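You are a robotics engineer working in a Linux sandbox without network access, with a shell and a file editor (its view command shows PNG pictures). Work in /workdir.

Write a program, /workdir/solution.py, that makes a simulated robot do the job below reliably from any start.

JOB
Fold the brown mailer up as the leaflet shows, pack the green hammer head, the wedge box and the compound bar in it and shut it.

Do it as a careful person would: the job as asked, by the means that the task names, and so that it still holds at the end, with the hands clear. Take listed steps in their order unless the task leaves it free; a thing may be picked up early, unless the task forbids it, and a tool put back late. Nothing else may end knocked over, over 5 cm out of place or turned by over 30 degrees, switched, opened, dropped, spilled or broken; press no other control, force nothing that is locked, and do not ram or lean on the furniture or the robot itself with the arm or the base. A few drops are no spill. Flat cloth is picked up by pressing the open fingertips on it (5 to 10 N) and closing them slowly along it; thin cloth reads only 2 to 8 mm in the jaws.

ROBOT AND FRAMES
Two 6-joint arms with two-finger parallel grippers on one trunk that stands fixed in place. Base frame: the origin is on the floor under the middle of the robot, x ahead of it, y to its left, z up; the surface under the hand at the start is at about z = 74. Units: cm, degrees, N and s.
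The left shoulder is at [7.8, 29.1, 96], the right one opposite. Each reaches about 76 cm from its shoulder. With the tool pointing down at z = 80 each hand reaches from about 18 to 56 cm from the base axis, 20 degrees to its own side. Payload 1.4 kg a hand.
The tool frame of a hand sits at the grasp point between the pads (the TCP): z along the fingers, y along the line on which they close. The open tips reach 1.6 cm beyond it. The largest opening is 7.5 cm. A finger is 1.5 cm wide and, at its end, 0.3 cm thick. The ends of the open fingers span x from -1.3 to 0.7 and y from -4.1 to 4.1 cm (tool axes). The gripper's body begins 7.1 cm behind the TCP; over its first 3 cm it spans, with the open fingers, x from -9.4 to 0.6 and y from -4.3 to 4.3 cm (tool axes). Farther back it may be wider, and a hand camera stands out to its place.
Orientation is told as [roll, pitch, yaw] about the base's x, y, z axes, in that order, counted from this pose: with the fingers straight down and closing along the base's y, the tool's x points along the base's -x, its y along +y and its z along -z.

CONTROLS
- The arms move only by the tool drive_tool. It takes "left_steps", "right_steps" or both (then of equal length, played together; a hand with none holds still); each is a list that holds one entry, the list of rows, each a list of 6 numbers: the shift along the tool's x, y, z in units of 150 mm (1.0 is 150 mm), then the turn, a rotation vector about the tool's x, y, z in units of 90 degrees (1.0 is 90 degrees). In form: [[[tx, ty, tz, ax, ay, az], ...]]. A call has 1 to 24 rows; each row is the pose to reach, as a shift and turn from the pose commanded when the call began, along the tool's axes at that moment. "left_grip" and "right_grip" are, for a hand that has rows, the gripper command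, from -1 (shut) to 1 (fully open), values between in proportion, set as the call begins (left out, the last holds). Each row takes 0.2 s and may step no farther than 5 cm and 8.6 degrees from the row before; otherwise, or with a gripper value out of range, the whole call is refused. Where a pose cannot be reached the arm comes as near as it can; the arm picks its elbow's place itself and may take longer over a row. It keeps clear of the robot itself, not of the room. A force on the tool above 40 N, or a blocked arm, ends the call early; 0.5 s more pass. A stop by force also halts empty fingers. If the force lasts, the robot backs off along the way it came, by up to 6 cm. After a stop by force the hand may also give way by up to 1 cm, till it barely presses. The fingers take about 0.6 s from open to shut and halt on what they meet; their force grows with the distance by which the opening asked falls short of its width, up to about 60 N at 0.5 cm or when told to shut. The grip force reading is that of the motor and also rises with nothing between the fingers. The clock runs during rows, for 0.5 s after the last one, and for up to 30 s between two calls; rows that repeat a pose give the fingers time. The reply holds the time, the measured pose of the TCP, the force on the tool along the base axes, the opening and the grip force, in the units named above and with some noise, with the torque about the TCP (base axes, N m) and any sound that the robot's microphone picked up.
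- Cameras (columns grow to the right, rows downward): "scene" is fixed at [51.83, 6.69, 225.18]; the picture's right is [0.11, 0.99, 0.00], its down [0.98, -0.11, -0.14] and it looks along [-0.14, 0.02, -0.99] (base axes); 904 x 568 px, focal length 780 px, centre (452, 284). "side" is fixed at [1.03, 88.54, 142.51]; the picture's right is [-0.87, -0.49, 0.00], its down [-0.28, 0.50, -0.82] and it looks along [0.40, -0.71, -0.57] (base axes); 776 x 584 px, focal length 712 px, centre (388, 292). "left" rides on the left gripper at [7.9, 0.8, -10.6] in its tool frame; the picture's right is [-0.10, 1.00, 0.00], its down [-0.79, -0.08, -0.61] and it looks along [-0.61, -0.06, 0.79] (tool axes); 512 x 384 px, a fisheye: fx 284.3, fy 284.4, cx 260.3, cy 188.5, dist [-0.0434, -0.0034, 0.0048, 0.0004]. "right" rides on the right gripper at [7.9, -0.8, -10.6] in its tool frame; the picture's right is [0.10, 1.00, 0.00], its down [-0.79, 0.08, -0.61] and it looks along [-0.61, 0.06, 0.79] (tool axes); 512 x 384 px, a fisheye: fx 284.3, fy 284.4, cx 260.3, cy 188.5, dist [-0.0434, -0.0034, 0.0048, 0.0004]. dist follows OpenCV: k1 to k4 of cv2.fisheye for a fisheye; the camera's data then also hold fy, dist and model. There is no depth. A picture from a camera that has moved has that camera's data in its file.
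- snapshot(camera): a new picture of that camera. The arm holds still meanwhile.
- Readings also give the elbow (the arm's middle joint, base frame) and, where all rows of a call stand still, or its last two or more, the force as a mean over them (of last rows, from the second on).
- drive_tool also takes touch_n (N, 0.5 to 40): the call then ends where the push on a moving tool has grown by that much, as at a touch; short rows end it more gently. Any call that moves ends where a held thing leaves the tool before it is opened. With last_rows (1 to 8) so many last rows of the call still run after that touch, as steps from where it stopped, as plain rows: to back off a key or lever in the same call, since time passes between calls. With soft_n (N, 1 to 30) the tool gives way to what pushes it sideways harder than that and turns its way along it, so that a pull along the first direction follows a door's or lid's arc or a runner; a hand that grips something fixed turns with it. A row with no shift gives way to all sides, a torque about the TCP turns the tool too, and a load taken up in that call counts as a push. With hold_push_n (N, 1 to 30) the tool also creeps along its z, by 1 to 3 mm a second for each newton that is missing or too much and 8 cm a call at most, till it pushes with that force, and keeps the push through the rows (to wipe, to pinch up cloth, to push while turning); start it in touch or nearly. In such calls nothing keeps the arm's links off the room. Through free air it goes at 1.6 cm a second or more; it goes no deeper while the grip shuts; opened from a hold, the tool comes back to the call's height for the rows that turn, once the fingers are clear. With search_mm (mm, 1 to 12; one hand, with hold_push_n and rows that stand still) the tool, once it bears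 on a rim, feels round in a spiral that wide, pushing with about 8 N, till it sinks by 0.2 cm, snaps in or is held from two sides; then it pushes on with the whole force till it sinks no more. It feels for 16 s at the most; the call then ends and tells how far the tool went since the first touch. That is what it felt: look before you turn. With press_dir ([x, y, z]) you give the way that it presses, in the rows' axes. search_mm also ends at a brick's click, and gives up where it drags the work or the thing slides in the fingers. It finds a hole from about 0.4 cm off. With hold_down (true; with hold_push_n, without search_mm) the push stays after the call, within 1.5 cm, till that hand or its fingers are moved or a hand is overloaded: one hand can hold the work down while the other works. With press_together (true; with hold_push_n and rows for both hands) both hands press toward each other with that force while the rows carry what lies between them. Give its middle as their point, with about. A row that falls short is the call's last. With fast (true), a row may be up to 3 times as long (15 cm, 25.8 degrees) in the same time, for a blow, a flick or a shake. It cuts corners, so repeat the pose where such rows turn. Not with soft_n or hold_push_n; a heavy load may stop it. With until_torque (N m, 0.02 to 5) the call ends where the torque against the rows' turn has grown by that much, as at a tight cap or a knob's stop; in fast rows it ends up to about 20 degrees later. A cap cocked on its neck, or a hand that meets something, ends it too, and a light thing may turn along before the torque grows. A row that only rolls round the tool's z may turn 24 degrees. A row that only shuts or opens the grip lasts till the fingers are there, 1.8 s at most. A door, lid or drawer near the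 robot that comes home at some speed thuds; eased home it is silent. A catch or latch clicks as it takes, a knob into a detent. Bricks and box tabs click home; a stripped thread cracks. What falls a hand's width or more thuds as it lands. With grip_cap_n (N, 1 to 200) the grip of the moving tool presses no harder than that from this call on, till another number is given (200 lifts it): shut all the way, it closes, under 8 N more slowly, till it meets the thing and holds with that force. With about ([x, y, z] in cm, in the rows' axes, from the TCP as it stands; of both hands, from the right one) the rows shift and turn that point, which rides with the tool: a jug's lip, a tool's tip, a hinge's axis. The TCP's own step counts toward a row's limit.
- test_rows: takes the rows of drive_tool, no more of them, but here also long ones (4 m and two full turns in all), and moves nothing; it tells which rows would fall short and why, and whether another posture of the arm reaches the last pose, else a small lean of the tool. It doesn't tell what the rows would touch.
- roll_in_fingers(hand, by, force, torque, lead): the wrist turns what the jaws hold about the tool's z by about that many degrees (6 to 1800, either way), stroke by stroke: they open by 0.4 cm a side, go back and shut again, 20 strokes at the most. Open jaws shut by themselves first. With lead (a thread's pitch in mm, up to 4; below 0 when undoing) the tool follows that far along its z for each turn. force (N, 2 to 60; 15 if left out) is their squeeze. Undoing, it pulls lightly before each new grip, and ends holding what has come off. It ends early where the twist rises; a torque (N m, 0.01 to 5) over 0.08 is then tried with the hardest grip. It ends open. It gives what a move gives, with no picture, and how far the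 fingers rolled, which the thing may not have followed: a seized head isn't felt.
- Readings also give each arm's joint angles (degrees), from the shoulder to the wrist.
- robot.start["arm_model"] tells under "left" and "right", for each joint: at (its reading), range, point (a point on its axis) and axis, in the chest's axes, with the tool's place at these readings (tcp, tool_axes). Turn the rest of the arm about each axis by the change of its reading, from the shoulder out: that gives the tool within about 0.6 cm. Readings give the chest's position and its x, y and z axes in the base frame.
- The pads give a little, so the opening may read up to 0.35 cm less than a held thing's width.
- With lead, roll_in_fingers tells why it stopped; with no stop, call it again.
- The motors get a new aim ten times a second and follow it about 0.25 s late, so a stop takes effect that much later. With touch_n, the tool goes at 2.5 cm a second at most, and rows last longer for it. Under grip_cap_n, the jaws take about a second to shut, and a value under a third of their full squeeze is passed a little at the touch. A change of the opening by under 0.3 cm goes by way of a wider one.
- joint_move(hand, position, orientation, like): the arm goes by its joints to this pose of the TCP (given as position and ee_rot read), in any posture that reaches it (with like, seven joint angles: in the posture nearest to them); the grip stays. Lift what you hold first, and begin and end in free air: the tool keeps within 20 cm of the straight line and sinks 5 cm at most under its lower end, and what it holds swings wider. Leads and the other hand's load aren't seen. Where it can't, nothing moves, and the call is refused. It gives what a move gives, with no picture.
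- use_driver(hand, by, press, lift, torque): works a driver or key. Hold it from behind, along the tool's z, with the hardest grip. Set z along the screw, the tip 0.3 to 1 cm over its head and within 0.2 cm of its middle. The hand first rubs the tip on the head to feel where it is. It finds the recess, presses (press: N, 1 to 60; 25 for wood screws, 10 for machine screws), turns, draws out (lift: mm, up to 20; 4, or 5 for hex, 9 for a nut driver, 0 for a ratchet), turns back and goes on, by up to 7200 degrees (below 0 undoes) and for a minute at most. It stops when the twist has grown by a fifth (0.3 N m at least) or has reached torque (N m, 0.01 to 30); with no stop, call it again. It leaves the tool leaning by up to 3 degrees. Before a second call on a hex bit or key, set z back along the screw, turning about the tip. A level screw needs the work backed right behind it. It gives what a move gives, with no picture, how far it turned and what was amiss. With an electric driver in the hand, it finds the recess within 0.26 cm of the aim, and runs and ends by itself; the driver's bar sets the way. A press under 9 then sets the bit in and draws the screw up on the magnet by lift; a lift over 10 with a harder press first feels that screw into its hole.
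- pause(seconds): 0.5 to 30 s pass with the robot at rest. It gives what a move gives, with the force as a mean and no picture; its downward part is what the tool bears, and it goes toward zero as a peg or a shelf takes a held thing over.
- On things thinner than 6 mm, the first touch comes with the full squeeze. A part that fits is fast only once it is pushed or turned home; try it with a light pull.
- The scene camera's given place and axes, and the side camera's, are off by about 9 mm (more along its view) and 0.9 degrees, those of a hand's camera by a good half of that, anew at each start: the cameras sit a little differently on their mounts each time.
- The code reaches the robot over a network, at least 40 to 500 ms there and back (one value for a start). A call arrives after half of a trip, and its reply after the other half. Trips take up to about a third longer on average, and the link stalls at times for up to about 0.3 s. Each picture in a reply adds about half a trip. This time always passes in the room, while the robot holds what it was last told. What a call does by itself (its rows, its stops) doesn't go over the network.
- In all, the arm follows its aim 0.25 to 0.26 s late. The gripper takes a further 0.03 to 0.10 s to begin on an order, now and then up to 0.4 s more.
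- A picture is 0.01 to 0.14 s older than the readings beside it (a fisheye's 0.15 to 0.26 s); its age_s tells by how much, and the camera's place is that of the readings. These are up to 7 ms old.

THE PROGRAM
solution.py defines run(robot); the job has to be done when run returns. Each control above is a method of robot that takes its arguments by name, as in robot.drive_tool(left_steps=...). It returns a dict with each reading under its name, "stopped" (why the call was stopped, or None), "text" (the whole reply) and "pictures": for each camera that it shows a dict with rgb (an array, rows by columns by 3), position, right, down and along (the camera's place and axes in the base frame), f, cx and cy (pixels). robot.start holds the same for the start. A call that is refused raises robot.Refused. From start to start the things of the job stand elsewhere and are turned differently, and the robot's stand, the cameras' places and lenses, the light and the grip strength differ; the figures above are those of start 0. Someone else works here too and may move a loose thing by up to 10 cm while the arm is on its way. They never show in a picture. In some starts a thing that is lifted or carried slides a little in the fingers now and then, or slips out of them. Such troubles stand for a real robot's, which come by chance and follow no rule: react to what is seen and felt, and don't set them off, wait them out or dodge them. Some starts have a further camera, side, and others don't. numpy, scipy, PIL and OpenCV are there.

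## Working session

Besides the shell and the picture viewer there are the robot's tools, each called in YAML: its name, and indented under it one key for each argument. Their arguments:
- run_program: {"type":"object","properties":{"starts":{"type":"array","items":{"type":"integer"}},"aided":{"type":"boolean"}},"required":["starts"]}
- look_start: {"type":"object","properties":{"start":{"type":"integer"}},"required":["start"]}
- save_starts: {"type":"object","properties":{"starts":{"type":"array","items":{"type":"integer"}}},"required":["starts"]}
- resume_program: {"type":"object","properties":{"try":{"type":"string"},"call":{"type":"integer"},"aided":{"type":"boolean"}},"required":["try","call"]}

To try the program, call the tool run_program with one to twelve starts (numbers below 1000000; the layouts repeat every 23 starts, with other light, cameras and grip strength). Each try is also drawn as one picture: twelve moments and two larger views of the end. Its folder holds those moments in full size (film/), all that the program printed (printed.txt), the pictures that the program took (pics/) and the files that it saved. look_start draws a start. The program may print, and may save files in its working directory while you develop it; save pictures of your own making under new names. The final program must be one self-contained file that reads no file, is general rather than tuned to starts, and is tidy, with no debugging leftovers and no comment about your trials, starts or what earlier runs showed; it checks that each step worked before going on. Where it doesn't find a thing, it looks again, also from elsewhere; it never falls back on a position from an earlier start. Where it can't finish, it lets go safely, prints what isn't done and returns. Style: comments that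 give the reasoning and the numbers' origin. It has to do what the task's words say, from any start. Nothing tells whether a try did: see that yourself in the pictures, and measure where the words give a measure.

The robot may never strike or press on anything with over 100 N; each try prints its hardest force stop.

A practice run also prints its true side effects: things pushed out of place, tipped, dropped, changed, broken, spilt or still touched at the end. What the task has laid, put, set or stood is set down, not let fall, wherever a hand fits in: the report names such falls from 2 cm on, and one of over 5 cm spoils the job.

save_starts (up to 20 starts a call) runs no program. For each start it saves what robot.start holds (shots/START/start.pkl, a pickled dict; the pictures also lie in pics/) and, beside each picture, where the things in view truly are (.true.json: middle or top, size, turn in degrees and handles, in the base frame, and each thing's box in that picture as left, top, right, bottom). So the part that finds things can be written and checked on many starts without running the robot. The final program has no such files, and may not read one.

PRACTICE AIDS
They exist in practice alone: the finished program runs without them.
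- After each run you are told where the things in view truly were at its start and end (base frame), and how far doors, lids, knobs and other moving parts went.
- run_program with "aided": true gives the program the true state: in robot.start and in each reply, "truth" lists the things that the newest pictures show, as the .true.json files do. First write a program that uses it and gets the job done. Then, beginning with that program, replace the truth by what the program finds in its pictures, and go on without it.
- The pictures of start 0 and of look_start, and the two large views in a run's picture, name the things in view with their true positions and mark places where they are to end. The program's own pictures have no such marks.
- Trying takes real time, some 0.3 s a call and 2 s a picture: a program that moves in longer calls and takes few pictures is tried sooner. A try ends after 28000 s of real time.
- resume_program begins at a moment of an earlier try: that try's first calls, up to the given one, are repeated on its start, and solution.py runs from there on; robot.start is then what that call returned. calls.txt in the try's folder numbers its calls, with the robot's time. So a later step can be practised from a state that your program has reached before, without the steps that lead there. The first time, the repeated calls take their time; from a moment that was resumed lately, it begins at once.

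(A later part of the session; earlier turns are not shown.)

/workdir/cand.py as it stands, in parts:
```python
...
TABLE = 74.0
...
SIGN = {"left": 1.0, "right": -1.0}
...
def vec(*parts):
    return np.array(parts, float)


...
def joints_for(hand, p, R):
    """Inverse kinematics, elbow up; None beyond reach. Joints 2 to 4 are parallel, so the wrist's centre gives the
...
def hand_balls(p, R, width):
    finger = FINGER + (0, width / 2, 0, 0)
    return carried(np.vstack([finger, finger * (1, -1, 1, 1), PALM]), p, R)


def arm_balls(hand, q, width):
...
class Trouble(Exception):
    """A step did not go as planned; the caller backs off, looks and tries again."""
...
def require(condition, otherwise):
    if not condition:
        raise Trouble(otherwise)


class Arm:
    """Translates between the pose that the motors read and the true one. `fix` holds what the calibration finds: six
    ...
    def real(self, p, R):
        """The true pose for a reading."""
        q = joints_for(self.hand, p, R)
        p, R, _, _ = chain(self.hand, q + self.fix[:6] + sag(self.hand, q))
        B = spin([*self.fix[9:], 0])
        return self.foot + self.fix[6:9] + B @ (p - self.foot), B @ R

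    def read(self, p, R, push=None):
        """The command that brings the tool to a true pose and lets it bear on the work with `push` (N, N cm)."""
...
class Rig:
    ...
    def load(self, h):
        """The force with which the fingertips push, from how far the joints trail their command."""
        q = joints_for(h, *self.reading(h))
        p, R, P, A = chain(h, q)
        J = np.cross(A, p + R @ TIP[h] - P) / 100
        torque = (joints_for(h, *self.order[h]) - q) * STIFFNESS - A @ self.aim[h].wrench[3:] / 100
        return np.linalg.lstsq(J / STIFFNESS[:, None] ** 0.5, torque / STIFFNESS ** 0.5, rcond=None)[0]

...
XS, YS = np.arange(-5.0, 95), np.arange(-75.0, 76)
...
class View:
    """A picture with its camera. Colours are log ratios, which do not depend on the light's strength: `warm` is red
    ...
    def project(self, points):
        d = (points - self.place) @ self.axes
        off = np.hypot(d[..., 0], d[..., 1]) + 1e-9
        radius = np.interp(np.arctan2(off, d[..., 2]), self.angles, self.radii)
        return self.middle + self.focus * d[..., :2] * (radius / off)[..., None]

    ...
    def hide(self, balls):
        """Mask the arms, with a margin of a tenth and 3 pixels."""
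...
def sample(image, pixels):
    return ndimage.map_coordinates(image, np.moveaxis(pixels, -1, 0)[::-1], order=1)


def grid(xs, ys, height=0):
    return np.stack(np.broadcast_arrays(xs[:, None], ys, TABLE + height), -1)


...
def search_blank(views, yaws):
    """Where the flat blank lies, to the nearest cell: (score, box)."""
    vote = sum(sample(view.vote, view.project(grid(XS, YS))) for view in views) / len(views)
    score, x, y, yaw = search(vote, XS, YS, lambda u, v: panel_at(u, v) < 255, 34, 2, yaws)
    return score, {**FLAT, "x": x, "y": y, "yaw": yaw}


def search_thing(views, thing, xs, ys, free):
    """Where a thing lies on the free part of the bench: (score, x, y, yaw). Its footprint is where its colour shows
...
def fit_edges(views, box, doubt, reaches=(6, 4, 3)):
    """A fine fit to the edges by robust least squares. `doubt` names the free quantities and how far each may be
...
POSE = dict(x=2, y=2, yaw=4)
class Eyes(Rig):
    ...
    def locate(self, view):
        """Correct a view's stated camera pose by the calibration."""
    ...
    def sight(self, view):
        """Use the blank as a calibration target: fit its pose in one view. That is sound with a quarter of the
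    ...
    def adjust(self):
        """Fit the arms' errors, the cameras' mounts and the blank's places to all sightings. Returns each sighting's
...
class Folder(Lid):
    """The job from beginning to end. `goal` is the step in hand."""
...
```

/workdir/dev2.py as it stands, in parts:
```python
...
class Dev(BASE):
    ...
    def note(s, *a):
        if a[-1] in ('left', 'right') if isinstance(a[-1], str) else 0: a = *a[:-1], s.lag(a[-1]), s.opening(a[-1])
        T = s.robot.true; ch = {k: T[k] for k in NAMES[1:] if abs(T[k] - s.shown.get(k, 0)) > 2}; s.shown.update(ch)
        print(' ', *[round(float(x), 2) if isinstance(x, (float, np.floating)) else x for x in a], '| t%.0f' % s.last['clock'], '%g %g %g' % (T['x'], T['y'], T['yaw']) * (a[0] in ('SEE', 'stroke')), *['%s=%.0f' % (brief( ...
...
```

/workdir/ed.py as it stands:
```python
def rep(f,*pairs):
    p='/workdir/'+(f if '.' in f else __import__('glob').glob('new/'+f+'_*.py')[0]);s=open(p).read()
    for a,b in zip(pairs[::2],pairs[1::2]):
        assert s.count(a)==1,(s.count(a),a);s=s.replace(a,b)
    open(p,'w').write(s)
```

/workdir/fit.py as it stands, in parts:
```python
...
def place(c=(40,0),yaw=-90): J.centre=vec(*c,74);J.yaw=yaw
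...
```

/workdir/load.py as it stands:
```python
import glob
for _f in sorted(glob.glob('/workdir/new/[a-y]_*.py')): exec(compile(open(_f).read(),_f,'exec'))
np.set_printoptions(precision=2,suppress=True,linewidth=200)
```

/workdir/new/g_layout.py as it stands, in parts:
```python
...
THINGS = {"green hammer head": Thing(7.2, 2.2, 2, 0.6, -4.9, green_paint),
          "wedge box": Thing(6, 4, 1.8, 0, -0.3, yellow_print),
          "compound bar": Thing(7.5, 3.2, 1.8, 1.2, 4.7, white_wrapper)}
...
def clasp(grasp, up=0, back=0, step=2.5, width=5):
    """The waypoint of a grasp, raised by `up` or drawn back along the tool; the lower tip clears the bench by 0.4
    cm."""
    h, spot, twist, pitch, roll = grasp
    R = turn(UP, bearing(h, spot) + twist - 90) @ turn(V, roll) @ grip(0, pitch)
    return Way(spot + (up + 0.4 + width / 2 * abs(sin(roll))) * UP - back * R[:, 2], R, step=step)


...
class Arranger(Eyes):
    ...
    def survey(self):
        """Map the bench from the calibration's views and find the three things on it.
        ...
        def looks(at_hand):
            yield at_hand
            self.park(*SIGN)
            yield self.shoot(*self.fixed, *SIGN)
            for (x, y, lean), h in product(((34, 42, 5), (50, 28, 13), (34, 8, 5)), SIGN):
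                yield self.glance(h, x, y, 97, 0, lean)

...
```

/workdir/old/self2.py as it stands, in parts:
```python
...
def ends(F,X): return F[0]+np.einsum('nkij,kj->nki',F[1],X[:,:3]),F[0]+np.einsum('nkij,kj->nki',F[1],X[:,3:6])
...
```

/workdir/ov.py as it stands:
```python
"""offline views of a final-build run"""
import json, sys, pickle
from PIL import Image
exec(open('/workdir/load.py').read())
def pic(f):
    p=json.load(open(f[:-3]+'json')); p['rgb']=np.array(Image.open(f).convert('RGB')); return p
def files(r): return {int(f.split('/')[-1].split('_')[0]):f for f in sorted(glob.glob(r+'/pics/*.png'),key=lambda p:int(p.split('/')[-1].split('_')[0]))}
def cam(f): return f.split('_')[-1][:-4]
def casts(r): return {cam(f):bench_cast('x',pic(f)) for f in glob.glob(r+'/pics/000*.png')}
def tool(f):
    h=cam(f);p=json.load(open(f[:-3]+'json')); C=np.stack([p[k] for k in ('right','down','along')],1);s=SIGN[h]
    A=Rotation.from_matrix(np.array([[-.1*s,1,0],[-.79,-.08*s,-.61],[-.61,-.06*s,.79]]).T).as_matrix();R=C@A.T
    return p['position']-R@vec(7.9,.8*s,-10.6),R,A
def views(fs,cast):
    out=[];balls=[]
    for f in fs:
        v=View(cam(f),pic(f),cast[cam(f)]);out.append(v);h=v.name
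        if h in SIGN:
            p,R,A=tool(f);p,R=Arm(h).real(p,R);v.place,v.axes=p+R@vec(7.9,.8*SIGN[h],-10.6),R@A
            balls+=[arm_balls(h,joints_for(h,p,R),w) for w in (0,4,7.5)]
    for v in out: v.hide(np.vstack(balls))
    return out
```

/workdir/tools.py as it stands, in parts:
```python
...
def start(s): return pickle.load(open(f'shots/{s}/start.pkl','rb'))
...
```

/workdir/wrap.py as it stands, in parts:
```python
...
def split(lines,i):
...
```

View /workdir/v/a.png

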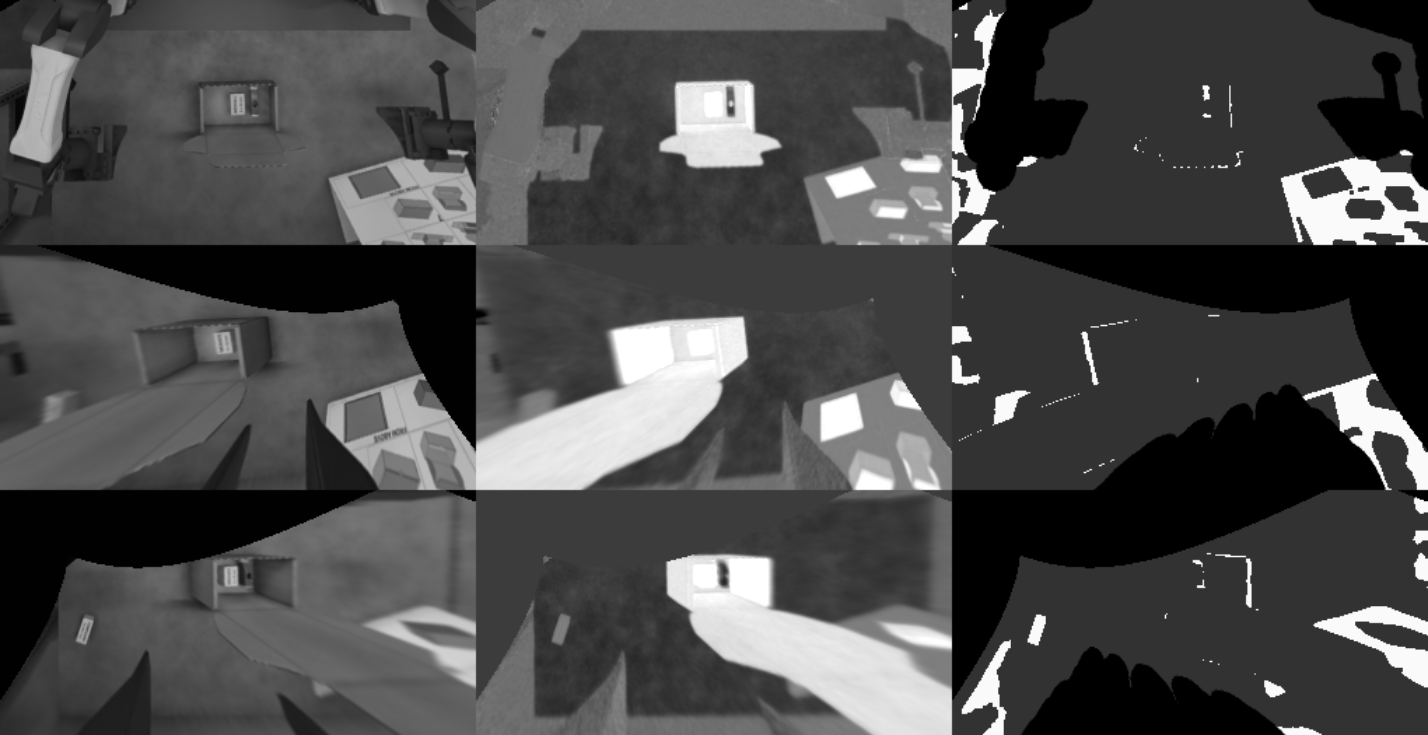

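```bash
cd /workdir && cat > /tmp/e3.py <<'E'
from ed import rep
rep('e','''        bright = light - cv2.GaussianBlur(light * clear, (0, 0),
                                          4 / step) / (cv2.GaussianBlur(clear, (0, 0), 4 / step) + 1e-6)
        return ndimage.grey_closing(np.float32(thing.tint(warm, green, bright)), round(1.3 / step)), clear
''','''        around, weight = (cv2.GaussianBlur(image, (0, 0), 4 / step) for image in (light * clear, clear))
        tint = np.float32(thing.tint(warm, green, light - around / (weight + 1e-6)))
        tint = ndimage.grey_closing(tint, round(1.3 / step)) * (clear > 0.01)
        # Even a slanted view does not stretch the thing to four times its size: such a patch is the leaflet or so.
        pieces = ndimage.label(tint)[0]
        small = np.bincount(pieces.ravel()) * step ** 2 < 4 * thing.length * thing.width
        return tint * small[pieces], clear
''','''        votes, seen = votes + clear * vote, seen + clear
''','''        # The steeper a camera looks down on a place, the more its vote counts.
        weight = clear * (view.place[2] - TABLE) / norm(grid(xs, ys) - view.place, axis=2)
        votes, seen = votes + weight * vote, seen + weight
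''','''    votes, seen, step = 0, 0.1, xs[1]''','''    votes, seen, step = 0, 0.08, xs[1]''')
rep('g','''so if need be the hand also looks from 20 degrees either way."""''','''so if need be the hand also looks from 20 degrees beside it."""''',
'''        for lean in (0, -20, 20):
            way = clasp(grasp._replace(pitch=grasp.pitch + lean), back=9)
''','''        for pitch, roll in ((0, 0), (-20, 0), (0, 20), (0, -20)):
            way = clasp(grasp._replace(pitch=grasp.pitch + pitch, roll=grasp.roll + roll), back=9)
''','if lean and min(','if (pitch or roll) and min(','name, lean, score','name, pitch, roll, score')
E
PYTHONPATH=. python3 /tmp/e3.py; cat > /tmp/fp2.py <<'E'
exec(open('ov.py').read())
sys.path.insert(0,'.'); import final2 as O
xs,ys=np.arange(10, 80, 0.4), np.arange(-68, 68, 0.4)
free=np.float32((XS[:,None]>18)&(XS[:,None]<72)&(abs(YS)<60))
def one(r):
    F=files(r);c=casts(r);sets=[]
    for n,f in F.items():
        if cam(f)=='scene' and n:
            k=3+(n+1 in F and cam(F[n+1])=='side')
            if [cam(F.get(n+i,'x')) for i in (k-2,k-1)]==['left','right']: sets.append([F[n+i] for i in range(k)])
    # first set, and the last before packing
    L=list(F.items());first=next(a for (a,f),(b,g) in zip(L,L[1:]) if a>300 and cam(f)==cam(g) and cam(f) in SIGN and b-a>=3)
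    out=[]
    for fs in (sets[0],[s for s in sets if int(s[0].split('/')[-1].split('_')[0])<first][-1]):
        vs=views(fs,c)
        for name,t in THINGS.items():
            ref=search_thing(vs,t,xs,ys,free)
            away=free*(np.hypot(XS[:,None]-ref[1],YS-ref[2])>9)
            no=[v for v in vs if v.name!='side']
            near=(ref[1]+np.arange(-14,14,.4),ref[2]+np.arange(-14,14,.4),free)
            out.append((fs[0],name,ref,search_thing(no,t,*near)[0],search_thing(no,t,xs,ys,away)[0],O.search_thing(vs,O.THINGS[name],*near)[0],O.search_thing(no,O.THINGS[name],*near)[0],O.search_thing(no,O.THINGS[name],xs,ys,away)[0]))
    return out
from multiprocessing import Pool
R=sum(Pool(2).map(one,[r for r in sorted(glob.glob('runs/09[01]_*')) if '27027' not in r]),[])
for name in THINGS:
    A=np.array([(r[2][0],*r[3:]) for r in R if r[1]==name]);print(name,'new: all, noside, false | old');print(np.percentile(A,[0,10,50,90,100],axis=0).round(2))
for r in R:
    if r[4]>0.35 or r[2][0]<0.35: print(r[0][5:],r[1],np.round(r[2],2),np.round(r[3:],2))
E
time python3 /tmp/fp2.py
```

```text
green hammer head new: all, noside, false | old
[[0.19 0.16 0.   0.13 0.15 0.  ]
 [0.25 0.22 0.   0.18 0.17 0.  ]
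 [0.4  0.42 0.   0.3  0.33 0.  ]
 [0.52 0.53 0.06 0.39 0.43 0.11]
 [0.59 0.6  0.11 0.47 0.57 0.19]]
wedge box new: all, noside, false | old
[[0.3  0.   0.   0.18 0.   0.  ]
 [0.36 0.31 0.   0.26 0.26 0.  ]
 [0.5  0.49 0.   0.36 0.38 0.04]
 [0.59 0.6  0.12 0.46 0.51 0.28]
 [0.69 0.65 0.25 0.57 0.57 0.32]]
compound bar new: all, noside, false | old
[[0.3  0.   0.06 0.17 0.2  0.38]
 [0.37 0.33 0.17 0.28 0.28 0.5 ]
 [0.49 0.51 0.36 0.4  0.42 0.59]
 [0.62 0.59 0.58 0.53 0.63 0.64]
 [0.69 0.71 0.64 0.67 0.67 0.65]]
090_start12012/pics/543_scene.png compound bar [  0.43  21.6  -41.2   51.  ] [0.18 0.56 0.36 0.2  0.63]
090_start13013/pics/482_scene.png compound bar [  0.34  47.2  -47.6  159.  ] [0.3  0.21 0.23 0.23 0.38]
090_start14014/pics/003_scene.png green hammer head [  0.33  40.8   47.6  162.  ] [0.3  0.   0.18 0.18 0.  ]
090_start14014/pics/506_scene.png green hammer head [  0.34  40.8   47.6  162.  ] [0.33 0.   0.2  0.21 0.  ]
090_start14014/pics/506_scene.png wedge box [  0.3  37.2 -45.2 117. ] [0.27 0.08 0.19 0.2  0.06]
090_start14014/pics/506_scene.png compound bar [  0.32  58.8  -53.6   78.  ] [0.25 0.3  0.34 0.34 0.57]
090_start15015/pics/003_scene.png green hammer head [  0.28  53.6   57.6  168.  ] [0.48 0.01 0.19 0.32 0.01]
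090_start15015/pics/505_scene.png green hammer head [  0.25  53.6   57.6  168.  ] [0.39 0.   0.17 0.23 0.  ]
090_start15015/pics/505_scene.png compound bar [  0.53  53.2  -37.6    0.  ] [0.45 0.45 0.42 0.42 0.53]
090_start16016/pics/003_scene.png compound bar [  0.66  22.8    4.4  102.  ] [0.66 0.59 0.65 0.65 0.64]
090_start16016/pics/517_scene.png compound bar [  0.68  22.8    4.4  102.  ] [0.68 0.62 0.67 0.67 0.64]
090_start17017/pics/003_scene.png green hammer head [  0.31  30.8   43.6  144.  ] [0.34 0.   0.27 0.46 0.  ]
090_start17017/pics/003_scene.png wedge box [  0.3  42.  -17.6  36. ] [0.32 0.   0.18 0.26 0.  ]
090_start17017/pics/003_scene.png compound bar [  0.42  38.8  -57.6    0.  ] [0.46 0.35 0.39 0.48 0.6 ]
090_start17017/pics/531_scene.png green hammer head [ 0.23 40.4  45.6   0.  ] [0.41 0.   0.16 0.26 0.  ]
090_start18018/pics/003_scene.png green hammer head [ 0.3 50.  44.8 87. ] [0.16 0.   0.25 0.17 0.  ]
090_start18018/pics/003_scene.png compound bar [ 0.54 20.8   3.2  90.  ] [0.65 0.53 0.53 0.64 0.41]
090_start18018/pics/519_scene.png green hammer head [ 0.3 50.  44.8 90. ] [0.16 0.   0.24 0.16 0.  ]
090_start18018/pics/519_scene.png compound bar [  0.61  50.   -46.4  162.  ] [0.6  0.51 0.4  0.42 0.5 ]
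090_start19019/pics/003_scene.png green hammer head [ 0.25 52.4  36.4   3.  ] [0.22 0.1  0.2  0.15 0.19]
090_start19019/pics/003_scene.png compound bar [  0.41  47.2  -29.6   63.  ] [0.41 0.37 0.33 0.41 0.6 ]
090_start19019/pics/515_scene.png green hammer head [ 0.27 55.6  36.8   6.  ] [0.21 0.08 0.24 0.16 0.15]
090_start19019/pics/515_scene.png compound bar [  0.5  50.4 -45.6 162. ] [0.46 0.48 0.4  0.54 0.55]
090_start20020/pics/003_scene.png green hammer head [  0.25  51.2   30.4  108.  ] [0.32 0.   0.15 0.28 0.  ]
090_start20020/pics/504_scene.png green hammer head [ 0.29 38.   45.6  36.  ] [0.5  0.   0.2  0.37 0.  ]
090_start21021/pics/003_scene.png green hammer head [ 0.26 49.6  52.   78.  ] [0.39 0.   0.18 0.28 0.  ]
090_start21021/pics/003_scene.png wedge box [  0.34  28.8  -52.    90.  ] [0.   0.2  0.28 0.   0.32]
090_start21021/pics/003_scene.png compound bar [ 0.57 58.4  -7.6  27.  ] [0.52 0.53 0.43 0.43 0.6 ]
090_start21021/pics/508_scene.png green hammer head [ 0.26 49.2  51.2  72.  ] [0.41 0.   0.2  0.3  0.  ]
090_start21021/pics/508_scene.png compound bar [  0.51  46.4  -56.   117.  ] [0.51 0.47 0.44 0.58 0.65]
090_start22022/pics/003_scene.png compound bar [  0.62  64.4  -20.4  108.  ] [0.56 0.61 0.46 0.42 0.65]
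090_start22022/pics/512_scene.png compound bar [  0.54  21.2  -18.    54.  ] [0.57 0.44 0.52 0.59 0.59]
091_start23023/pics/003_scene.png wedge box [  0.3  36.4 -14.4 120. ] [0.   0.25 0.3  0.3  0.18]
091_start23023/pics/003_scene.png compound bar [  0.46  39.2  -56.    63.  ] [0.36 0.49 0.28 0.25 0.53]
091_start23023/pics/526_scene.png compound bar [  0.4  25.6 -56.8  99. ] [0.55 0.53 0.42 0.67 0.58]
091_start26026/pics/500_scene.png compound bar [  0.53  36.   -45.2  153.  ] [0.52 0.45 0.53 0.53 0.58]
091_start29029/pics/003_scene.png compound bar [  0.4  46.8 -16.8   6. ] [0.35 0.41 0.31 0.27 0.48]
091_start29029/pics/522_scene.png compound bar [  0.56  46.8  -40.   168.  ] [0.53 0.45 0.4  0.4  0.47]
091_start30030/pics/003_scene.png compound bar [  0.54  20.8  -52.8   90.  ] [0.   0.42 0.61 0.61 0.63]
091_start31031/pics/003_scene.png green hammer head [ 0.19 40.4  22.8  60.  ] [0.28 0.   0.13 0.28 0.  ]
091_start31031/pics/003_scene.png compound bar [  0.3  47.6 -35.6 153. ] [0.51 0.19 0.19 0.38 0.54]
091_start31031/pics/698_scene.png green hammer head [ 0.32 40.4  46.8  63.  ] [0.43 0.   0.27 0.4  0.  ]
091_start31031/pics/698_scene.png compound bar [  0.31  51.6  -46.   162.  ] [0.5  0.12 0.17 0.37 0.51]
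091_start32032/pics/003_scene.png green hammer head [  0.22  32.4   29.2  120.  ] [0.29 0.   0.17 0.21 0.  ]
091_start32032/pics/003_scene.png compound bar [  0.58  34.   -40.8  126.  ] [0.55 0.4  0.44 0.44 0.63]
091_start32032/pics/492_scene.png compound bar [  0.58  34.   -40.8  126.  ] [0.56 0.48 0.44 0.44 0.63]
091_start33033/pics/003_scene.png compound bar [  0.49  45.2  -20.   171.  ] [0.44 0.64 0.39 0.39 0.63]
091_start33033/pics/505_scene.png compound bar [  0.48  20.8   51.6  129.  ] [0.38 0.63 0.4  0.26 0.62]
real	0m52.429s
user	1m35.526s
sys	0m0.258s
```

```bash
cd /workdir && cat >> ov.py <<'E'
import types
def lview(e,fs):
    out=[];balls=[np.array([[0,0,-500,1.]])]
    for f in fs:
        v=View(cam(f),pic(f),e.cast[cam(f)]);e.locate(v);out.append(v);h=v.name
        if h in SIGN:
            p,R=e.arm[h].real(*tool(f)[:2]);balls+=[arm_balls(h,joints_for(h,p,R),w) for w in ((7.5,) if int(f.split('/')[-1].split('_')[0])<62 else (0,4,7.5))]
    for v in out: v.hide(np.vstack(balls))
    return out
def rebuilt(r,side=True):
    st=pickle.load(open('shots/0/start.pkl','rb'));e=Folder(types.SimpleNamespace(start=st));e.cast=casts(r);e.note=lambda *a:0
    F={n:f for n,f in files(r).items() if n and (side or cam(f)!='side')};L=list(F.values());k=3+side
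    vs=lview(e,L[:k]);e.box=fit_edges(vs,search_blank(vs,range(-180,180,4))[1],POSE,(10,6,4,3));e.placings.append([e.box[k] for k in POSE])
    for f in L[k:]:
        if cam(f)=='scene': break
        vs+=lview(e,[f])
    for v in vs: e.sight(v)
    e.adjust();e.seek=lambda *a:0;e.survey();return e,F
E
cat > /tmp/fp3.py <<'E'
exec(open('ov.py').read())
sys.path.insert(0,'.'); import final2 as O
xs,ys=np.arange(10, 80, 0.4), np.arange(-68, 68, 0.4)
def one(a):
    r,side=a;e,F=rebuilt(r,side);sets=[];L=list(F.items());k=3+side
    for i,(n,f) in enumerate(L):
        if cam(f)=='scene' and [cam(g) for _,g in L[i+k-2:i+k]]==['left','right'] and L[i+k-1][0]<=n+3: sets.append((n,[g for _,g in L[i:i+k]]))
    first=next(a for (a,f),(b,g) in zip(L,L[1:]) if a>400 and cam(f)==cam(g) and cam(f) in SIGN and b-a>=3)
    out=[];free=e.free
    for tag,vs in (('survey',[s.view for s in e.sightings]),('flat',lview(e,sets[0][1])),('box',lview(e,[s for n,s in sets if n<first][-1]))):
        for name,t in THINGS.items():
            ref=search_thing(vs,t,xs,ys,free*((YS<12) if name=='compound bar' else 1))
            away=free*(np.hypot(XS[:,None]-ref[1],YS-ref[2])>9)
            near=(ref[1]+np.arange(-14,14,.4),ref[2]+np.arange(-14,14,.4),free)
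            out.append((r,side,tag,name,ref,search_thing(vs,t,xs,ys,away),O.search_thing(vs,O.THINGS[name],*near),O.search_thing(vs,O.THINGS[name],xs,ys,away)))
    im=np.uint8(e.free*120);ob=(e.obstacles[:,:2]-(XS[0],YS[0])).astype(int);im[ob[:,0],ob[:,1]]=255
    v=e.sightings[0].view;base=np.uint8(np.clip(np.exp(sample(v.light,v.project(grid(XS,YS)))),0,255))
    return out,np.dstack([base,base//2+(im==120)*np.uint8(90),base//2+(im==255)*np.uint8(120)])
from multiprocessing import Pool
runs=[r for r in sorted(glob.glob('runs/09[01]_*')) if '27027' not in r]
X=Pool(2).map(one,[(r,0) for r in runs+['runs/093_start506','runs/093_start27027']]+[(r,1) for r in runs[::2]],1)
R=sum([x[0] for x in X],[]);pickle.dump(R,open('/tmp/fp3.pkl','wb'))
ims=[x[1] for x in X][:24];cv2.imwrite('v/a.png',cv2.resize(np.vstack([np.hstack(ims[i:i+4]) for i in range(0,24,4)]),None,fx=2.2,fy=2.2))
for name in THINGS:
  for tag in ('survey','flat','box'):
    A=np.array([[x[0] for x in r[4:]] for r in R if r[3]==name and r[2]==tag]);P=np.percentile(A,[0,10,50,90,100],axis=0).round(2).T;print(name[:5],tag,'new',P[0,:3],'false',P[1,2:],'| old',P[2,:3],'false',P[3,2:])
for r in R:
    if r[5][0]>0.3: print(r[:4],np.round(r[4],2),np.round(r[5],2))
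E
time python3 /tmp/fp3.py
```

```text
green survey new [0.32 0.43 0.51] false [0.   0.01 0.03] | old [0.21 0.31 0.44] false [0.01 0.02 0.06]
green flat new [0.25 0.49 0.62] false [0. 0. 0.] | old [0.2  0.42 0.58] false [0. 0. 0.]
green box new [0.5  0.53 0.6 ] false [0. 0. 0.] | old [0.41 0.45 0.55] false [0. 0. 0.]
wedge survey new [0.46 0.56 0.63] false [0.   0.   0.03] | old [0.39 0.49 0.58] false [0.   0.01 0.08]
wedge flat new [0.48 0.6  0.72] false [0.   0.   0.04] | old [0.35 0.58 0.68] false [0.   0.01 0.08]
wedge box new [0.51 0.65 0.69] false [0.   0.12 0.14] | old [0.43 0.56 0.61] false [0.   0.12 0.18]
compo survey new [0.59 0.66 0.73] false [0.18 0.25 0.36] | old [0.44 0.55 0.63] false [0.22 0.4  0.48]
compo flat new [0.63 0.75 0.79] false [0.19 0.54 0.61] | old [0.65 0.7  0.77] false [0.36 0.67 0.72]
compo box new [0.5  0.63 0.74] false [0.19 0.56 0.6 ] | old [0.6  0.61 0.67] false [0.38 0.66 0.72]
('runs/090_start11011', 0, 'box', 'compound bar') [  0.61  28.8  -45.6  114.  ] [  0.3  30.4 -60.   90. ]
('runs/090_start13013', 0, 'flat', 'compound bar') [  0.79  32.   -35.2  174.  ] [  0.59  42.   -66.4    0.  ]
('runs/090_start13013', 0, 'box', 'compound bar') [  0.78  52.   -46.4  159.  ] [  0.59  42.   -66.4    0.  ]
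('runs/090_start16016', 0, 'flat', 'compound bar') [  0.8  49.2 -27.2   0. ] [  0.49  30.8  -60.4   99.  ]
('runs/090_start16016', 0, 'box', 'compound bar') [  0.73  52.4  -46.   159.  ] [ 0.37 21.2  -0.8  90.  ]
('runs/090_start17017', 0, 'flat', 'compound bar') [  0.77  46.   -30.4   72.  ] [ 0.38 20.   57.2  27.  ]
('runs/090_start17017', 0, 'box', 'compound bar') [  0.7  52.4 -43.6 165. ] [ 0.43 20.   56.8  30.  ]
('runs/090_start18018', 0, 'flat', 'compound bar') [  0.8  34.8 -33.6  24. ] [ 0.48 23.2   1.6  90.  ]
('runs/090_start18018', 0, 'box', 'compound bar') [  0.77  52.   -46.4  159.  ] [  0.39  38.8  -60.4   45.  ]
('runs/090_start21021', 0, 'flat', 'compound bar') [ 0.78 56.8  -9.6  27.  ] [  0.37  27.6  -20.    72.  ]
('runs/091_start26026', 0, 'flat', 'compound bar') [  0.74  62.   -31.2    3.  ] [  0.61  43.6  -64.4   90.  ]
('runs/091_start26026', 0, 'box', 'compound bar') [  0.73  40.4  -46.   156.  ] [  0.6  43.6 -64.4  90. ]
('runs/091_start28028', 0, 'survey', 'compound bar') [  0.59  42.   -30.    39.  ] [ 0.34 18.4  64.   27.  ]
('runs/091_start28028', 0, 'flat', 'compound bar') [  0.79  42.   -29.6   36.  ] [ 0.54 18.4  63.6  27.  ]
('runs/091_start28028', 0, 'box', 'compound bar') [  0.77  52.8  -46.   162.  ] [ 0.56 18.4  63.6  27.  ]
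('runs/093_start506', 0, 'flat', 'compound bar') [  0.81  35.6  -36.   120.  ] [  0.45  17.6  -52.   135.  ]
('runs/093_start506', 0, 'box', 'compound bar') [  0.71  53.6  -44.8  162.  ] [  0.51  17.2  -51.6  135.  ]
('runs/090_start13013', 1, 'flat', 'compound bar') [  0.79  32.   -35.2  174.  ] [  0.59  42.   -66.4    0.  ]
('runs/090_start13013', 1, 'box', 'compound bar') [  0.78  52.   -46.4  159.  ] [  0.56  41.2  -64.8  117.  ]
('runs/090_start17017', 1, 'flat', 'compound bar') [  0.78  46.   -30.4   72.  ] [ 0.41 16.8  34.8  90.  ]
('runs/090_start17017', 1, 'box', 'compound bar') [  0.72  52.4  -43.6  165.  ] [ 0.41 16.8  34.8  90.  ]
('runs/091_start23023', 1, 'flat', 'compound bar') [  0.63  36.   -35.2  123.  ] [  0.44  77.6   23.6  126.  ]
('runs/091_start23023', 1, 'box', 'compound bar') [  0.59  29.6  -44.8  105.  ] [ 0.47 78.4  23.2  96.  ]
('runs/091_start28028', 1, 'survey', 'compound bar') [  0.61  42.   -30.    39.  ] [ 0.36 18.4  64.   27.  ]
('runs/091_start28028', 1, 'flat', 'compound bar') [  0.81  42.   -30.    36.  ] [ 0.54 18.4  63.2  18.  ]
('runs/091_start28028', 1, 'box', 'compound bar') [  0.77  52.4  -46.   162.  ] [ 0.57 18.4  63.6  21.  ]
real	5m0.240s
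user	9m9.061s
sys	0m2.307s
```

View /workdir/v/a.png

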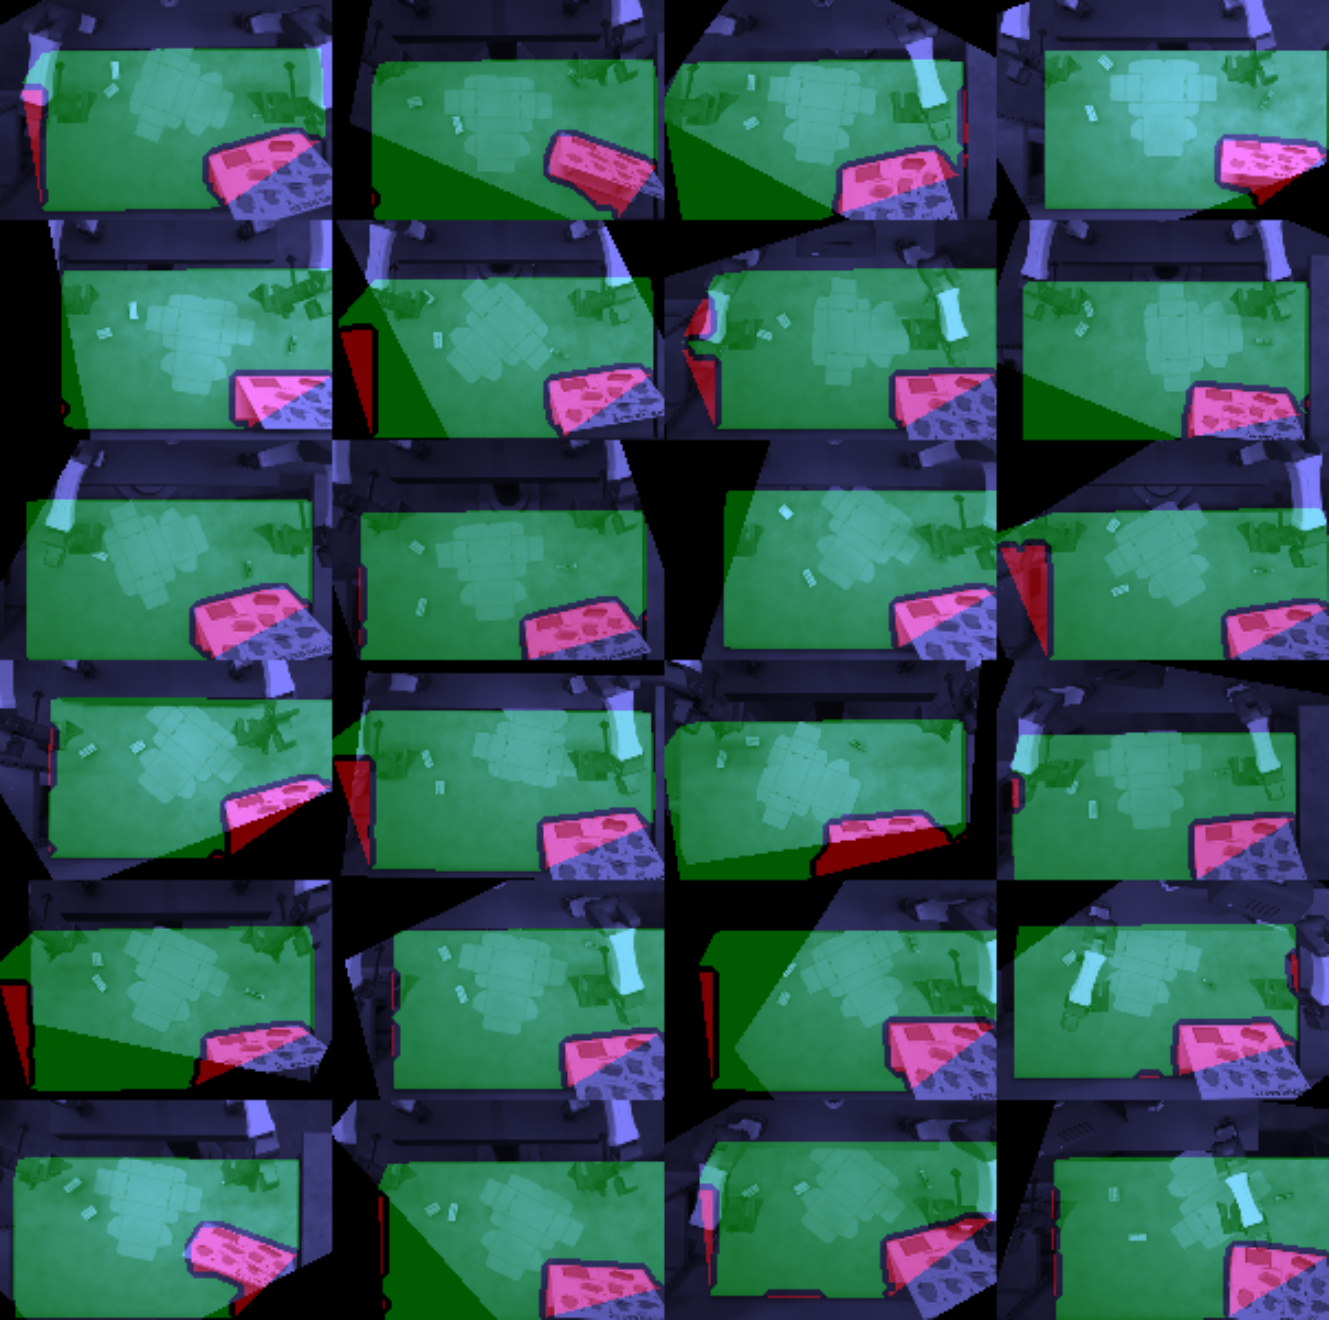

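```bash
cd /workdir && cat > /tmp/e4.py <<'E'
from ed import rep
rep('g','''        self.obstacles, self.free = cells[taken], np.float32(table & ~ndimage.binary_dilation(taken, iterations=3))
''','''        # Things are sought only where bare bench lies all round, since the convex shape can overshoot the edge.
        amid = ndimage.binary_fill_holes(ndimage.binary_closing(bare | covered, np.ones((9, 9))))
        amid = ndimage.binary_opening(amid & table, np.ones((21, 21)))
        self.obstacles, self.free = cells[taken], np.float32(amid & ~ndimage.binary_dilation(taken, iterations=3))
''','''# A thing's size, the height at which its colour begins, its place (u) in the mailer and the test for its colour. Side
# by side, the three leave room for the fingers between them and for the lid's wings at the ends.
Thing = namedtuple("Thing", "length width height foot slot tint")
THINGS = {"green hammer head": Thing(7.2, 2.2, 2, 0.6, -4.9, green_paint),
          "wedge box": Thing(6, 4, 1.8, 0, -0.3, yellow_print),
          "compound bar": Thing(7.5, 3.2, 1.8, 1.2, 4.7, white_wrapper)}
''','''# A thing's size, the height at which its colour begins, its place (u) in the mailer, the test for its colour and the
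# score that makes a find sure (white needs more, as much else is pale). Side by side, the three leave room for the
# fingers between them and for the lid's wings at the ends.
Thing = namedtuple("Thing", "length width height foot slot tint sure")
THINGS = {"green hammer head": Thing(7.2, 2.2, 2, 0.6, -4.9, green_paint, 0.35),
          "wedge box": Thing(6, 4, 1.8, 0, -0.3, yellow_print, 0.35),
          "compound bar": Thing(7.5, 3.2, 1.8, 1.2, 4.7, white_wrapper, 0.62)}
''','''        for views in filter(None, looks(views)):
            score, x, y, yaw = search_thing(views, THINGS[name], np.arange(10, 80, 0.4), np.arange(-68, 68, 0.4),
                                            self.free)
            self.note("seek", name, score, x, y, yaw)
            if score > 0.4:
                self.things[name] = vec(x, y, TABLE), yaw
                return
        raise Trouble(f"the {name} is nowhere to be seen")
''','''        finds = []
        for views in filter(None, looks(views)):
            finds.append(search_thing(views, THINGS[name], np.arange(10, 80, 0.4), np.arange(-68, 68, 0.4), self.free))
            self.note("seek", name, *finds[-1])
            if finds[-1][0] > THINGS[name].sure:
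                break
        score, x, y, yaw = max(finds)
        require(score > 0.35, f"the {name} is nowhere to be seen")
        self.things[name] = vec(x, y, TABLE), yaw
''')
E
PYTHONPATH=. python3 /tmp/e4.py; time python3 /tmp/fp3.py; sed -i 's/res\[.old.\]=search_thing/res["old"]=O.search_thing/' /tmp/cl.py; python3 /tmp/cl.py | head -12
```

```text
green survey new [0.32 0.43 0.51] false [0.   0.01 0.03] | old [0.21 0.31 0.44] false [0.   0.01 0.06]
green flat new [0.25 0.49 0.62] false [0. 0. 0.] | old [0.2  0.42 0.58] false [0. 0. 0.]
green box new [0.5  0.53 0.6 ] false [0. 0. 0.] | old [0.41 0.45 0.55] false [0. 0. 0.]
wedge survey new [0.13 0.54 0.63] false [0. 0. 0.] | old [0.14 0.47 0.58] false [0.   0.01 0.08]
wedge flat new [0.15 0.59 0.72] false [0.   0.   0.01] | old [0.16 0.51 0.68] false [0.   0.   0.08]
wedge box new [0.51 0.65 0.69] false [0.   0.12 0.14] | old [0.43 0.56 0.61] false [0.   0.12 0.18]
compo survey new [0.59 0.66 0.73] false [0.15 0.25 0.31] | old [0.44 0.55 0.63] false [0.21 0.3  0.4 ]
compo flat new [0.63 0.75 0.79] false [0.18 0.48 0.53] | old [0.65 0.7  0.77] false [0.33 0.58 0.62]
compo box new [0.5  0.63 0.74] false [0.18 0.49 0.54] | old [0.6  0.61 0.67] false [0.34 0.61 0.63]
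('runs/090_start13013', 0, 'flat', 'compound bar') [  0.79  32.   -35.2  174.  ] [  0.53  42.   -66.     0.  ]
('runs/090_start13013', 0, 'box', 'compound bar') [  0.78  52.   -46.4  159.  ] [  0.53  42.   -66.     0.  ]
('runs/090_start17017', 0, 'flat', 'compound bar') [  0.77  46.   -30.4   72.  ] [ 0.35 20.4  57.2  30.  ]
('runs/090_start17017', 0, 'box', 'compound bar') [  0.7  52.4 -43.6 165. ] [ 0.4 20.4 57.2 33. ]
('runs/090_start18018', 0, 'flat', 'compound bar') [  0.8  34.8 -33.6  24. ] [ 0.48 23.2   1.6  90.  ]
('runs/090_start18018', 0, 'box', 'compound bar') [  0.77  52.   -46.4  159.  ] [  0.39  38.8  -60.4   45.  ]
('runs/090_start21021', 0, 'flat', 'compound bar') [ 0.78 56.8  -9.6  27.  ] [  0.37  27.6  -20.    72.  ]
('runs/091_start26026', 0, 'flat', 'compound bar') [  0.74  62.   -31.2    3.  ] [  0.47  44.4  -63.2  135.  ]
('runs/091_start26026', 0, 'box', 'compound bar') [  0.73  40.4  -46.   156.  ] [  0.46  44.4  -63.2  135.  ]
('runs/091_start28028', 0, 'survey', 'compound bar') [  0.59  42.   -30.    39.  ] [ 0.31 18.   62.8  84.  ]
('runs/091_start28028', 0, 'flat', 'compound bar') [  0.79  42.   -29.6   36.  ] [  0.53  38.   -62.     0.  ]
('runs/091_start28028', 0, 'box', 'compound bar') [  0.77  52.8  -46.   162.  ] [  0.53  38.   -62.     0.  ]
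('runs/090_start13013', 1, 'flat', 'compound bar') [  0.79  32.   -35.2  174.  ] [  0.53  42.   -66.     0.  ]
('runs/090_start13013', 1, 'box', 'compound bar') [  0.78  52.   -46.4  159.  ] [  0.54  41.2  -64.4  117.  ]
('runs/091_start23023', 1, 'flat', 'compound bar') [  0.63  36.   -35.2  123.  ] [  0.44  77.6   23.6  126.  ]
('runs/091_start23023', 1, 'box', 'compound bar') [  0.59  29.6  -44.8  105.  ] [ 0.47 78.4  23.2  96.  ]
('runs/091_start28028', 1, 'survey', 'compound bar') [  0.61  42.   -30.    39.  ] [ 0.31 19.6  64.    0.  ]
('runs/091_start28028', 1, 'flat', 'compound bar') [  0.81  42.   -30.    36.  ] [ 0.48 18.8  63.2  27.  ]
('runs/091_start28028', 1, 'box', 'compound bar') [  0.77  52.4  -46.   162.  ] [ 0.49 19.2  63.6  27.  ]
238
green hammer head 55 [0.55 0.56 0.57 0.57 0.59 0.59 0.59 0.6  0.6  0.6  0.6  0.61 0.62 0.62 0.62 0.63 0.63 0.64 0.65 0.65 0.67 0.67 0.68 0.68 0.68 0.68] 0.68778116
wedge box 84 [0.61 0.61 0.61 0.61 0.61 0.61 0.61 0.61 0.61 0.62 0.62 0.62 0.62 0.62 0.62 0.62 0.62 0.62 0.63 0.65 0.69 0.7  0.7  0.71 0.71 0.71] 0.81796724
compound bar 87 [0.03 0.03 0.03 0.03 0.03 0.04 0.04 0.04 0.05 0.06 0.07 0.07 0.07 0.07 0.07 0.08 0.11 0.15 0.15 0.17 0.18 0.21 0.22 0.26 0.37 0.69] 0.78984815
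old 78 [0.02 0.02 0.02 0.03 0.03 0.03 0.03 0.03 0.03 0.03 0.6  0.6  0.64 0.64 0.68 0.69 0.7  0.7  0.71 0.72 0.72 0.73 0.78 0.79 0.8  0.8 ] 0.82759356
091_start23023/pics/078_right.png [  0.    21.26 -26.29 177.  ] [  0.6   34.51 -10.54 129.  ]
091_start23023/pics/096_right.png [  0.67  45.08 -48.84 162.  ] [  0.71  45.08 -48.84 162.  ]
real	4m37.041s
user	8m49.938s
sys	0m2.553s
```

```bash
cd /workdir && cat > /tmp/e5.py <<'E'
from ed import rep
rep('g','''        # Things are sought only where bare bench lies all round, since the convex shape can overshoot the edge.
        amid = ndimage.binary_fill_holes(ndimage.binary_closing(bare | covered, np.ones((9, 9))))
        amid = ndimage.binary_opening(amid & table, np.ones((21, 21)))
        self.obstacles, self.free = cells[taken], np.float32(amid & ~ndimage.binary_dilation(taken, iterations=3))
''','''        self.obstacles, self.free = cells[taken], np.float32(table & ~ndimage.binary_dilation(taken, iterations=3))
''')
rep('e','''        # Even a slanted view does not stretch the thing to four times its size: such a patch is the leaflet or so.
        pieces = ndimage.label(tint)[0]
        small = np.bincount(pieces.ravel()) * step ** 2 < 4 * thing.length * thing.width
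        return tint * small[pieces], clear
''','''        # No view stretches the thing to four times its area, so a solid patch that large (the leaflet) is dropped.
        pieces = ndimage.label(ndimage.binary_opening(tint == 1, iterations=2))[0]
        area = np.bincount(pieces[pieces > 0], minlength=1)[pieces] * step ** 2
        return tint * (area < 4 * thing.length * thing.width), clear
''')
E
PYTHONPATH=. python3 /tmp/e5.py; sed -i 's/r\[5\]\[0\]>0.3:/r[5][0]>0.5:/' /tmp/fp3.py; time python3 /tmp/fp3.py; python3 /tmp/cl.py | head -12
cat > /tmp/ins.py <<'E'
exec(open('ov.py').read())
sys.path.insert(0,'.'); import final2 as O
free=np.ones((100,151),np.float32); span=np.arange(-13,13,0.25);R=[]
for r in sorted(glob.glob('runs/09[013]_*')):
    if 'folded' not in open(r+'/printed.txt').read(): continue
    L=list(files(r).items());c=casts(r)
    fs=[g for (a,f),(b,g) in zip(L,L[1:]) if a>400 and cam(f)==cam(g) and cam(f) in SIGN and b-a>=8][-3:]
    row=[]
    for f,name in zip(fs,THINGS):
        v=View(cam(f),pic(f),c[cam(f)]);h=v.name;p,Q,A=tool(f);p,Q=Arm(h).real(p,Q);v.place,v.axes=p+Q@vec(7.9,.8*SIGN[h],-10.6),Q@A;v.hide(hand_balls(p,Q,THINGS[name].width+1.2))
        row+=[search_thing([v],THINGS[name],38+span,span,free)[0],O.search_thing([v],O.THINGS[name],38+span,span,free)[0]]
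    R.append(row)
print(np.percentile(R,[0,10,50],axis=0).round(2))
E
python3 /tmp/ins.py
```

```text
green survey new [0.32 0.43 0.51] false [0.   0.01 0.03] | old [0.21 0.31 0.44] false [0.01 0.02 0.06]
green flat new [0.25 0.49 0.62] false [0. 0. 0.] | old [0.2  0.42 0.58] false [0. 0. 0.]
green box new [0.5  0.53 0.6 ] false [0. 0. 0.] | old [0.41 0.45 0.55] false [0. 0. 0.]
wedge survey new [0.5  0.61 0.66] false [0.   0.03 0.04] | old [0.39 0.49 0.58] false [0.   0.01 0.08]
wedge flat new [0.48 0.6  0.73] false [0.   0.01 0.05] | old [0.35 0.58 0.68] false [0.   0.01 0.08]
wedge box new [0.54 0.66 0.7 ] false [0.   0.12 0.14] | old [0.43 0.56 0.61] false [0.   0.12 0.18]
compo survey new [0.59 0.66 0.73] false [0.19 0.28 0.36] | old [0.44 0.55 0.63] false [0.22 0.4  0.48]
compo flat new [0.72 0.75 0.79] false [0.23 0.54 0.61] | old [0.65 0.7  0.77] false [0.36 0.67 0.72]
compo box new [0.57 0.63 0.74] false [0.22 0.57 0.61] | old [0.6  0.61 0.67] false [0.38 0.66 0.72]
('runs/090_start13013', 0, 'flat', 'compound bar') [  0.79  32.   -35.2  174.  ] [  0.59  42.   -66.4    0.  ]
('runs/090_start13013', 0, 'box', 'compound bar') [  0.78  52.   -46.4  159.  ] [  0.59  42.   -66.4    0.  ]
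('runs/091_start24024', 0, 'box', 'compound bar') [  0.75  52.   -46.8  159.  ] [  0.61  36.   -64.4   90.  ]
('runs/091_start26026', 0, 'flat', 'compound bar') [  0.74  62.   -31.2    3.  ] [  0.61  43.6  -64.4   90.  ]
('runs/091_start26026', 0, 'box', 'compound bar') [  0.73  40.4  -46.   156.  ] [  0.6  43.6 -64.4  90. ]
('runs/091_start28028', 0, 'flat', 'compound bar') [  0.79  42.   -29.6   36.  ] [ 0.54 18.4  63.6  27.  ]
('runs/091_start28028', 0, 'box', 'compound bar') [  0.77  52.8  -46.   162.  ] [ 0.56 18.4  63.6  27.  ]
('runs/093_start506', 0, 'box', 'compound bar') [  0.71  53.6  -44.8  162.  ] [  0.51  17.2  -51.6  135.  ]
('runs/090_start13013', 1, 'flat', 'compound bar') [  0.79  32.   -35.2  174.  ] [  0.59  42.   -66.4    0.  ]
('runs/090_start13013', 1, 'box', 'compound bar') [  0.78  52.   -46.4  159.  ] [  0.56  41.2  -64.8  117.  ]
('runs/091_start28028', 1, 'flat', 'compound bar') [  0.81  42.   -30.    36.  ] [ 0.54 18.4  63.2  18.  ]
('runs/091_start28028', 1, 'box', 'compound bar') [  0.77  52.4  -46.   162.  ] [ 0.57 18.4  63.6  21.  ]
238
green hammer head 55 [0.55 0.56 0.57 0.57 0.59 0.59 0.59 0.6  0.6  0.6  0.6  0.61 0.62 0.62 0.62 0.63 0.63 0.64 0.65 0.65 0.67 0.67 0.68 0.68 0.68 0.68] 0.68778116
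wedge box 85 [0.61 0.61 0.61 0.61 0.61 0.61 0.61 0.61 0.61 0.61 0.62 0.62 0.62 0.62 0.62 0.62 0.62 0.62 0.62 0.63 0.65 0.69 0.7  0.7  0.71 0.71] 0.8175939
compound bar 87 [0.03 0.03 0.03 0.03 0.03 0.04 0.04 0.04 0.05 0.06 0.07 0.07 0.07 0.07 0.07 0.08 0.11 0.15 0.15 0.17 0.18 0.21 0.22 0.26 0.37 0.69] 0.78984815
old 78 [0.02 0.02 0.02 0.03 0.03 0.03 0.03 0.03 0.03 0.03 0.6  0.6  0.64 0.64 0.68 0.69 0.7  0.7  0.71 0.72 0.72 0.73 0.78 0.79 0.8  0.8 ] 0.82759356
091_start23023/pics/078_right.png [  0.61  34.76 -10.79 126.  ] [  0.6   34.51 -10.54 129.  ]
091_start23023/pics/096_right.png [  0.67  45.08 -48.84 162.  ] [  0.71  45.08 -48.84 162.  ]
[[0.   0.   0.   0.   0.84 0.83]
 [0.7  0.69 0.51 0.5  0.85 0.84]
 [0.76 0.75 0.86 0.86 0.86 0.85]]
real	4m55.199s
user	9m25.786s
sys	0m2.449s
```

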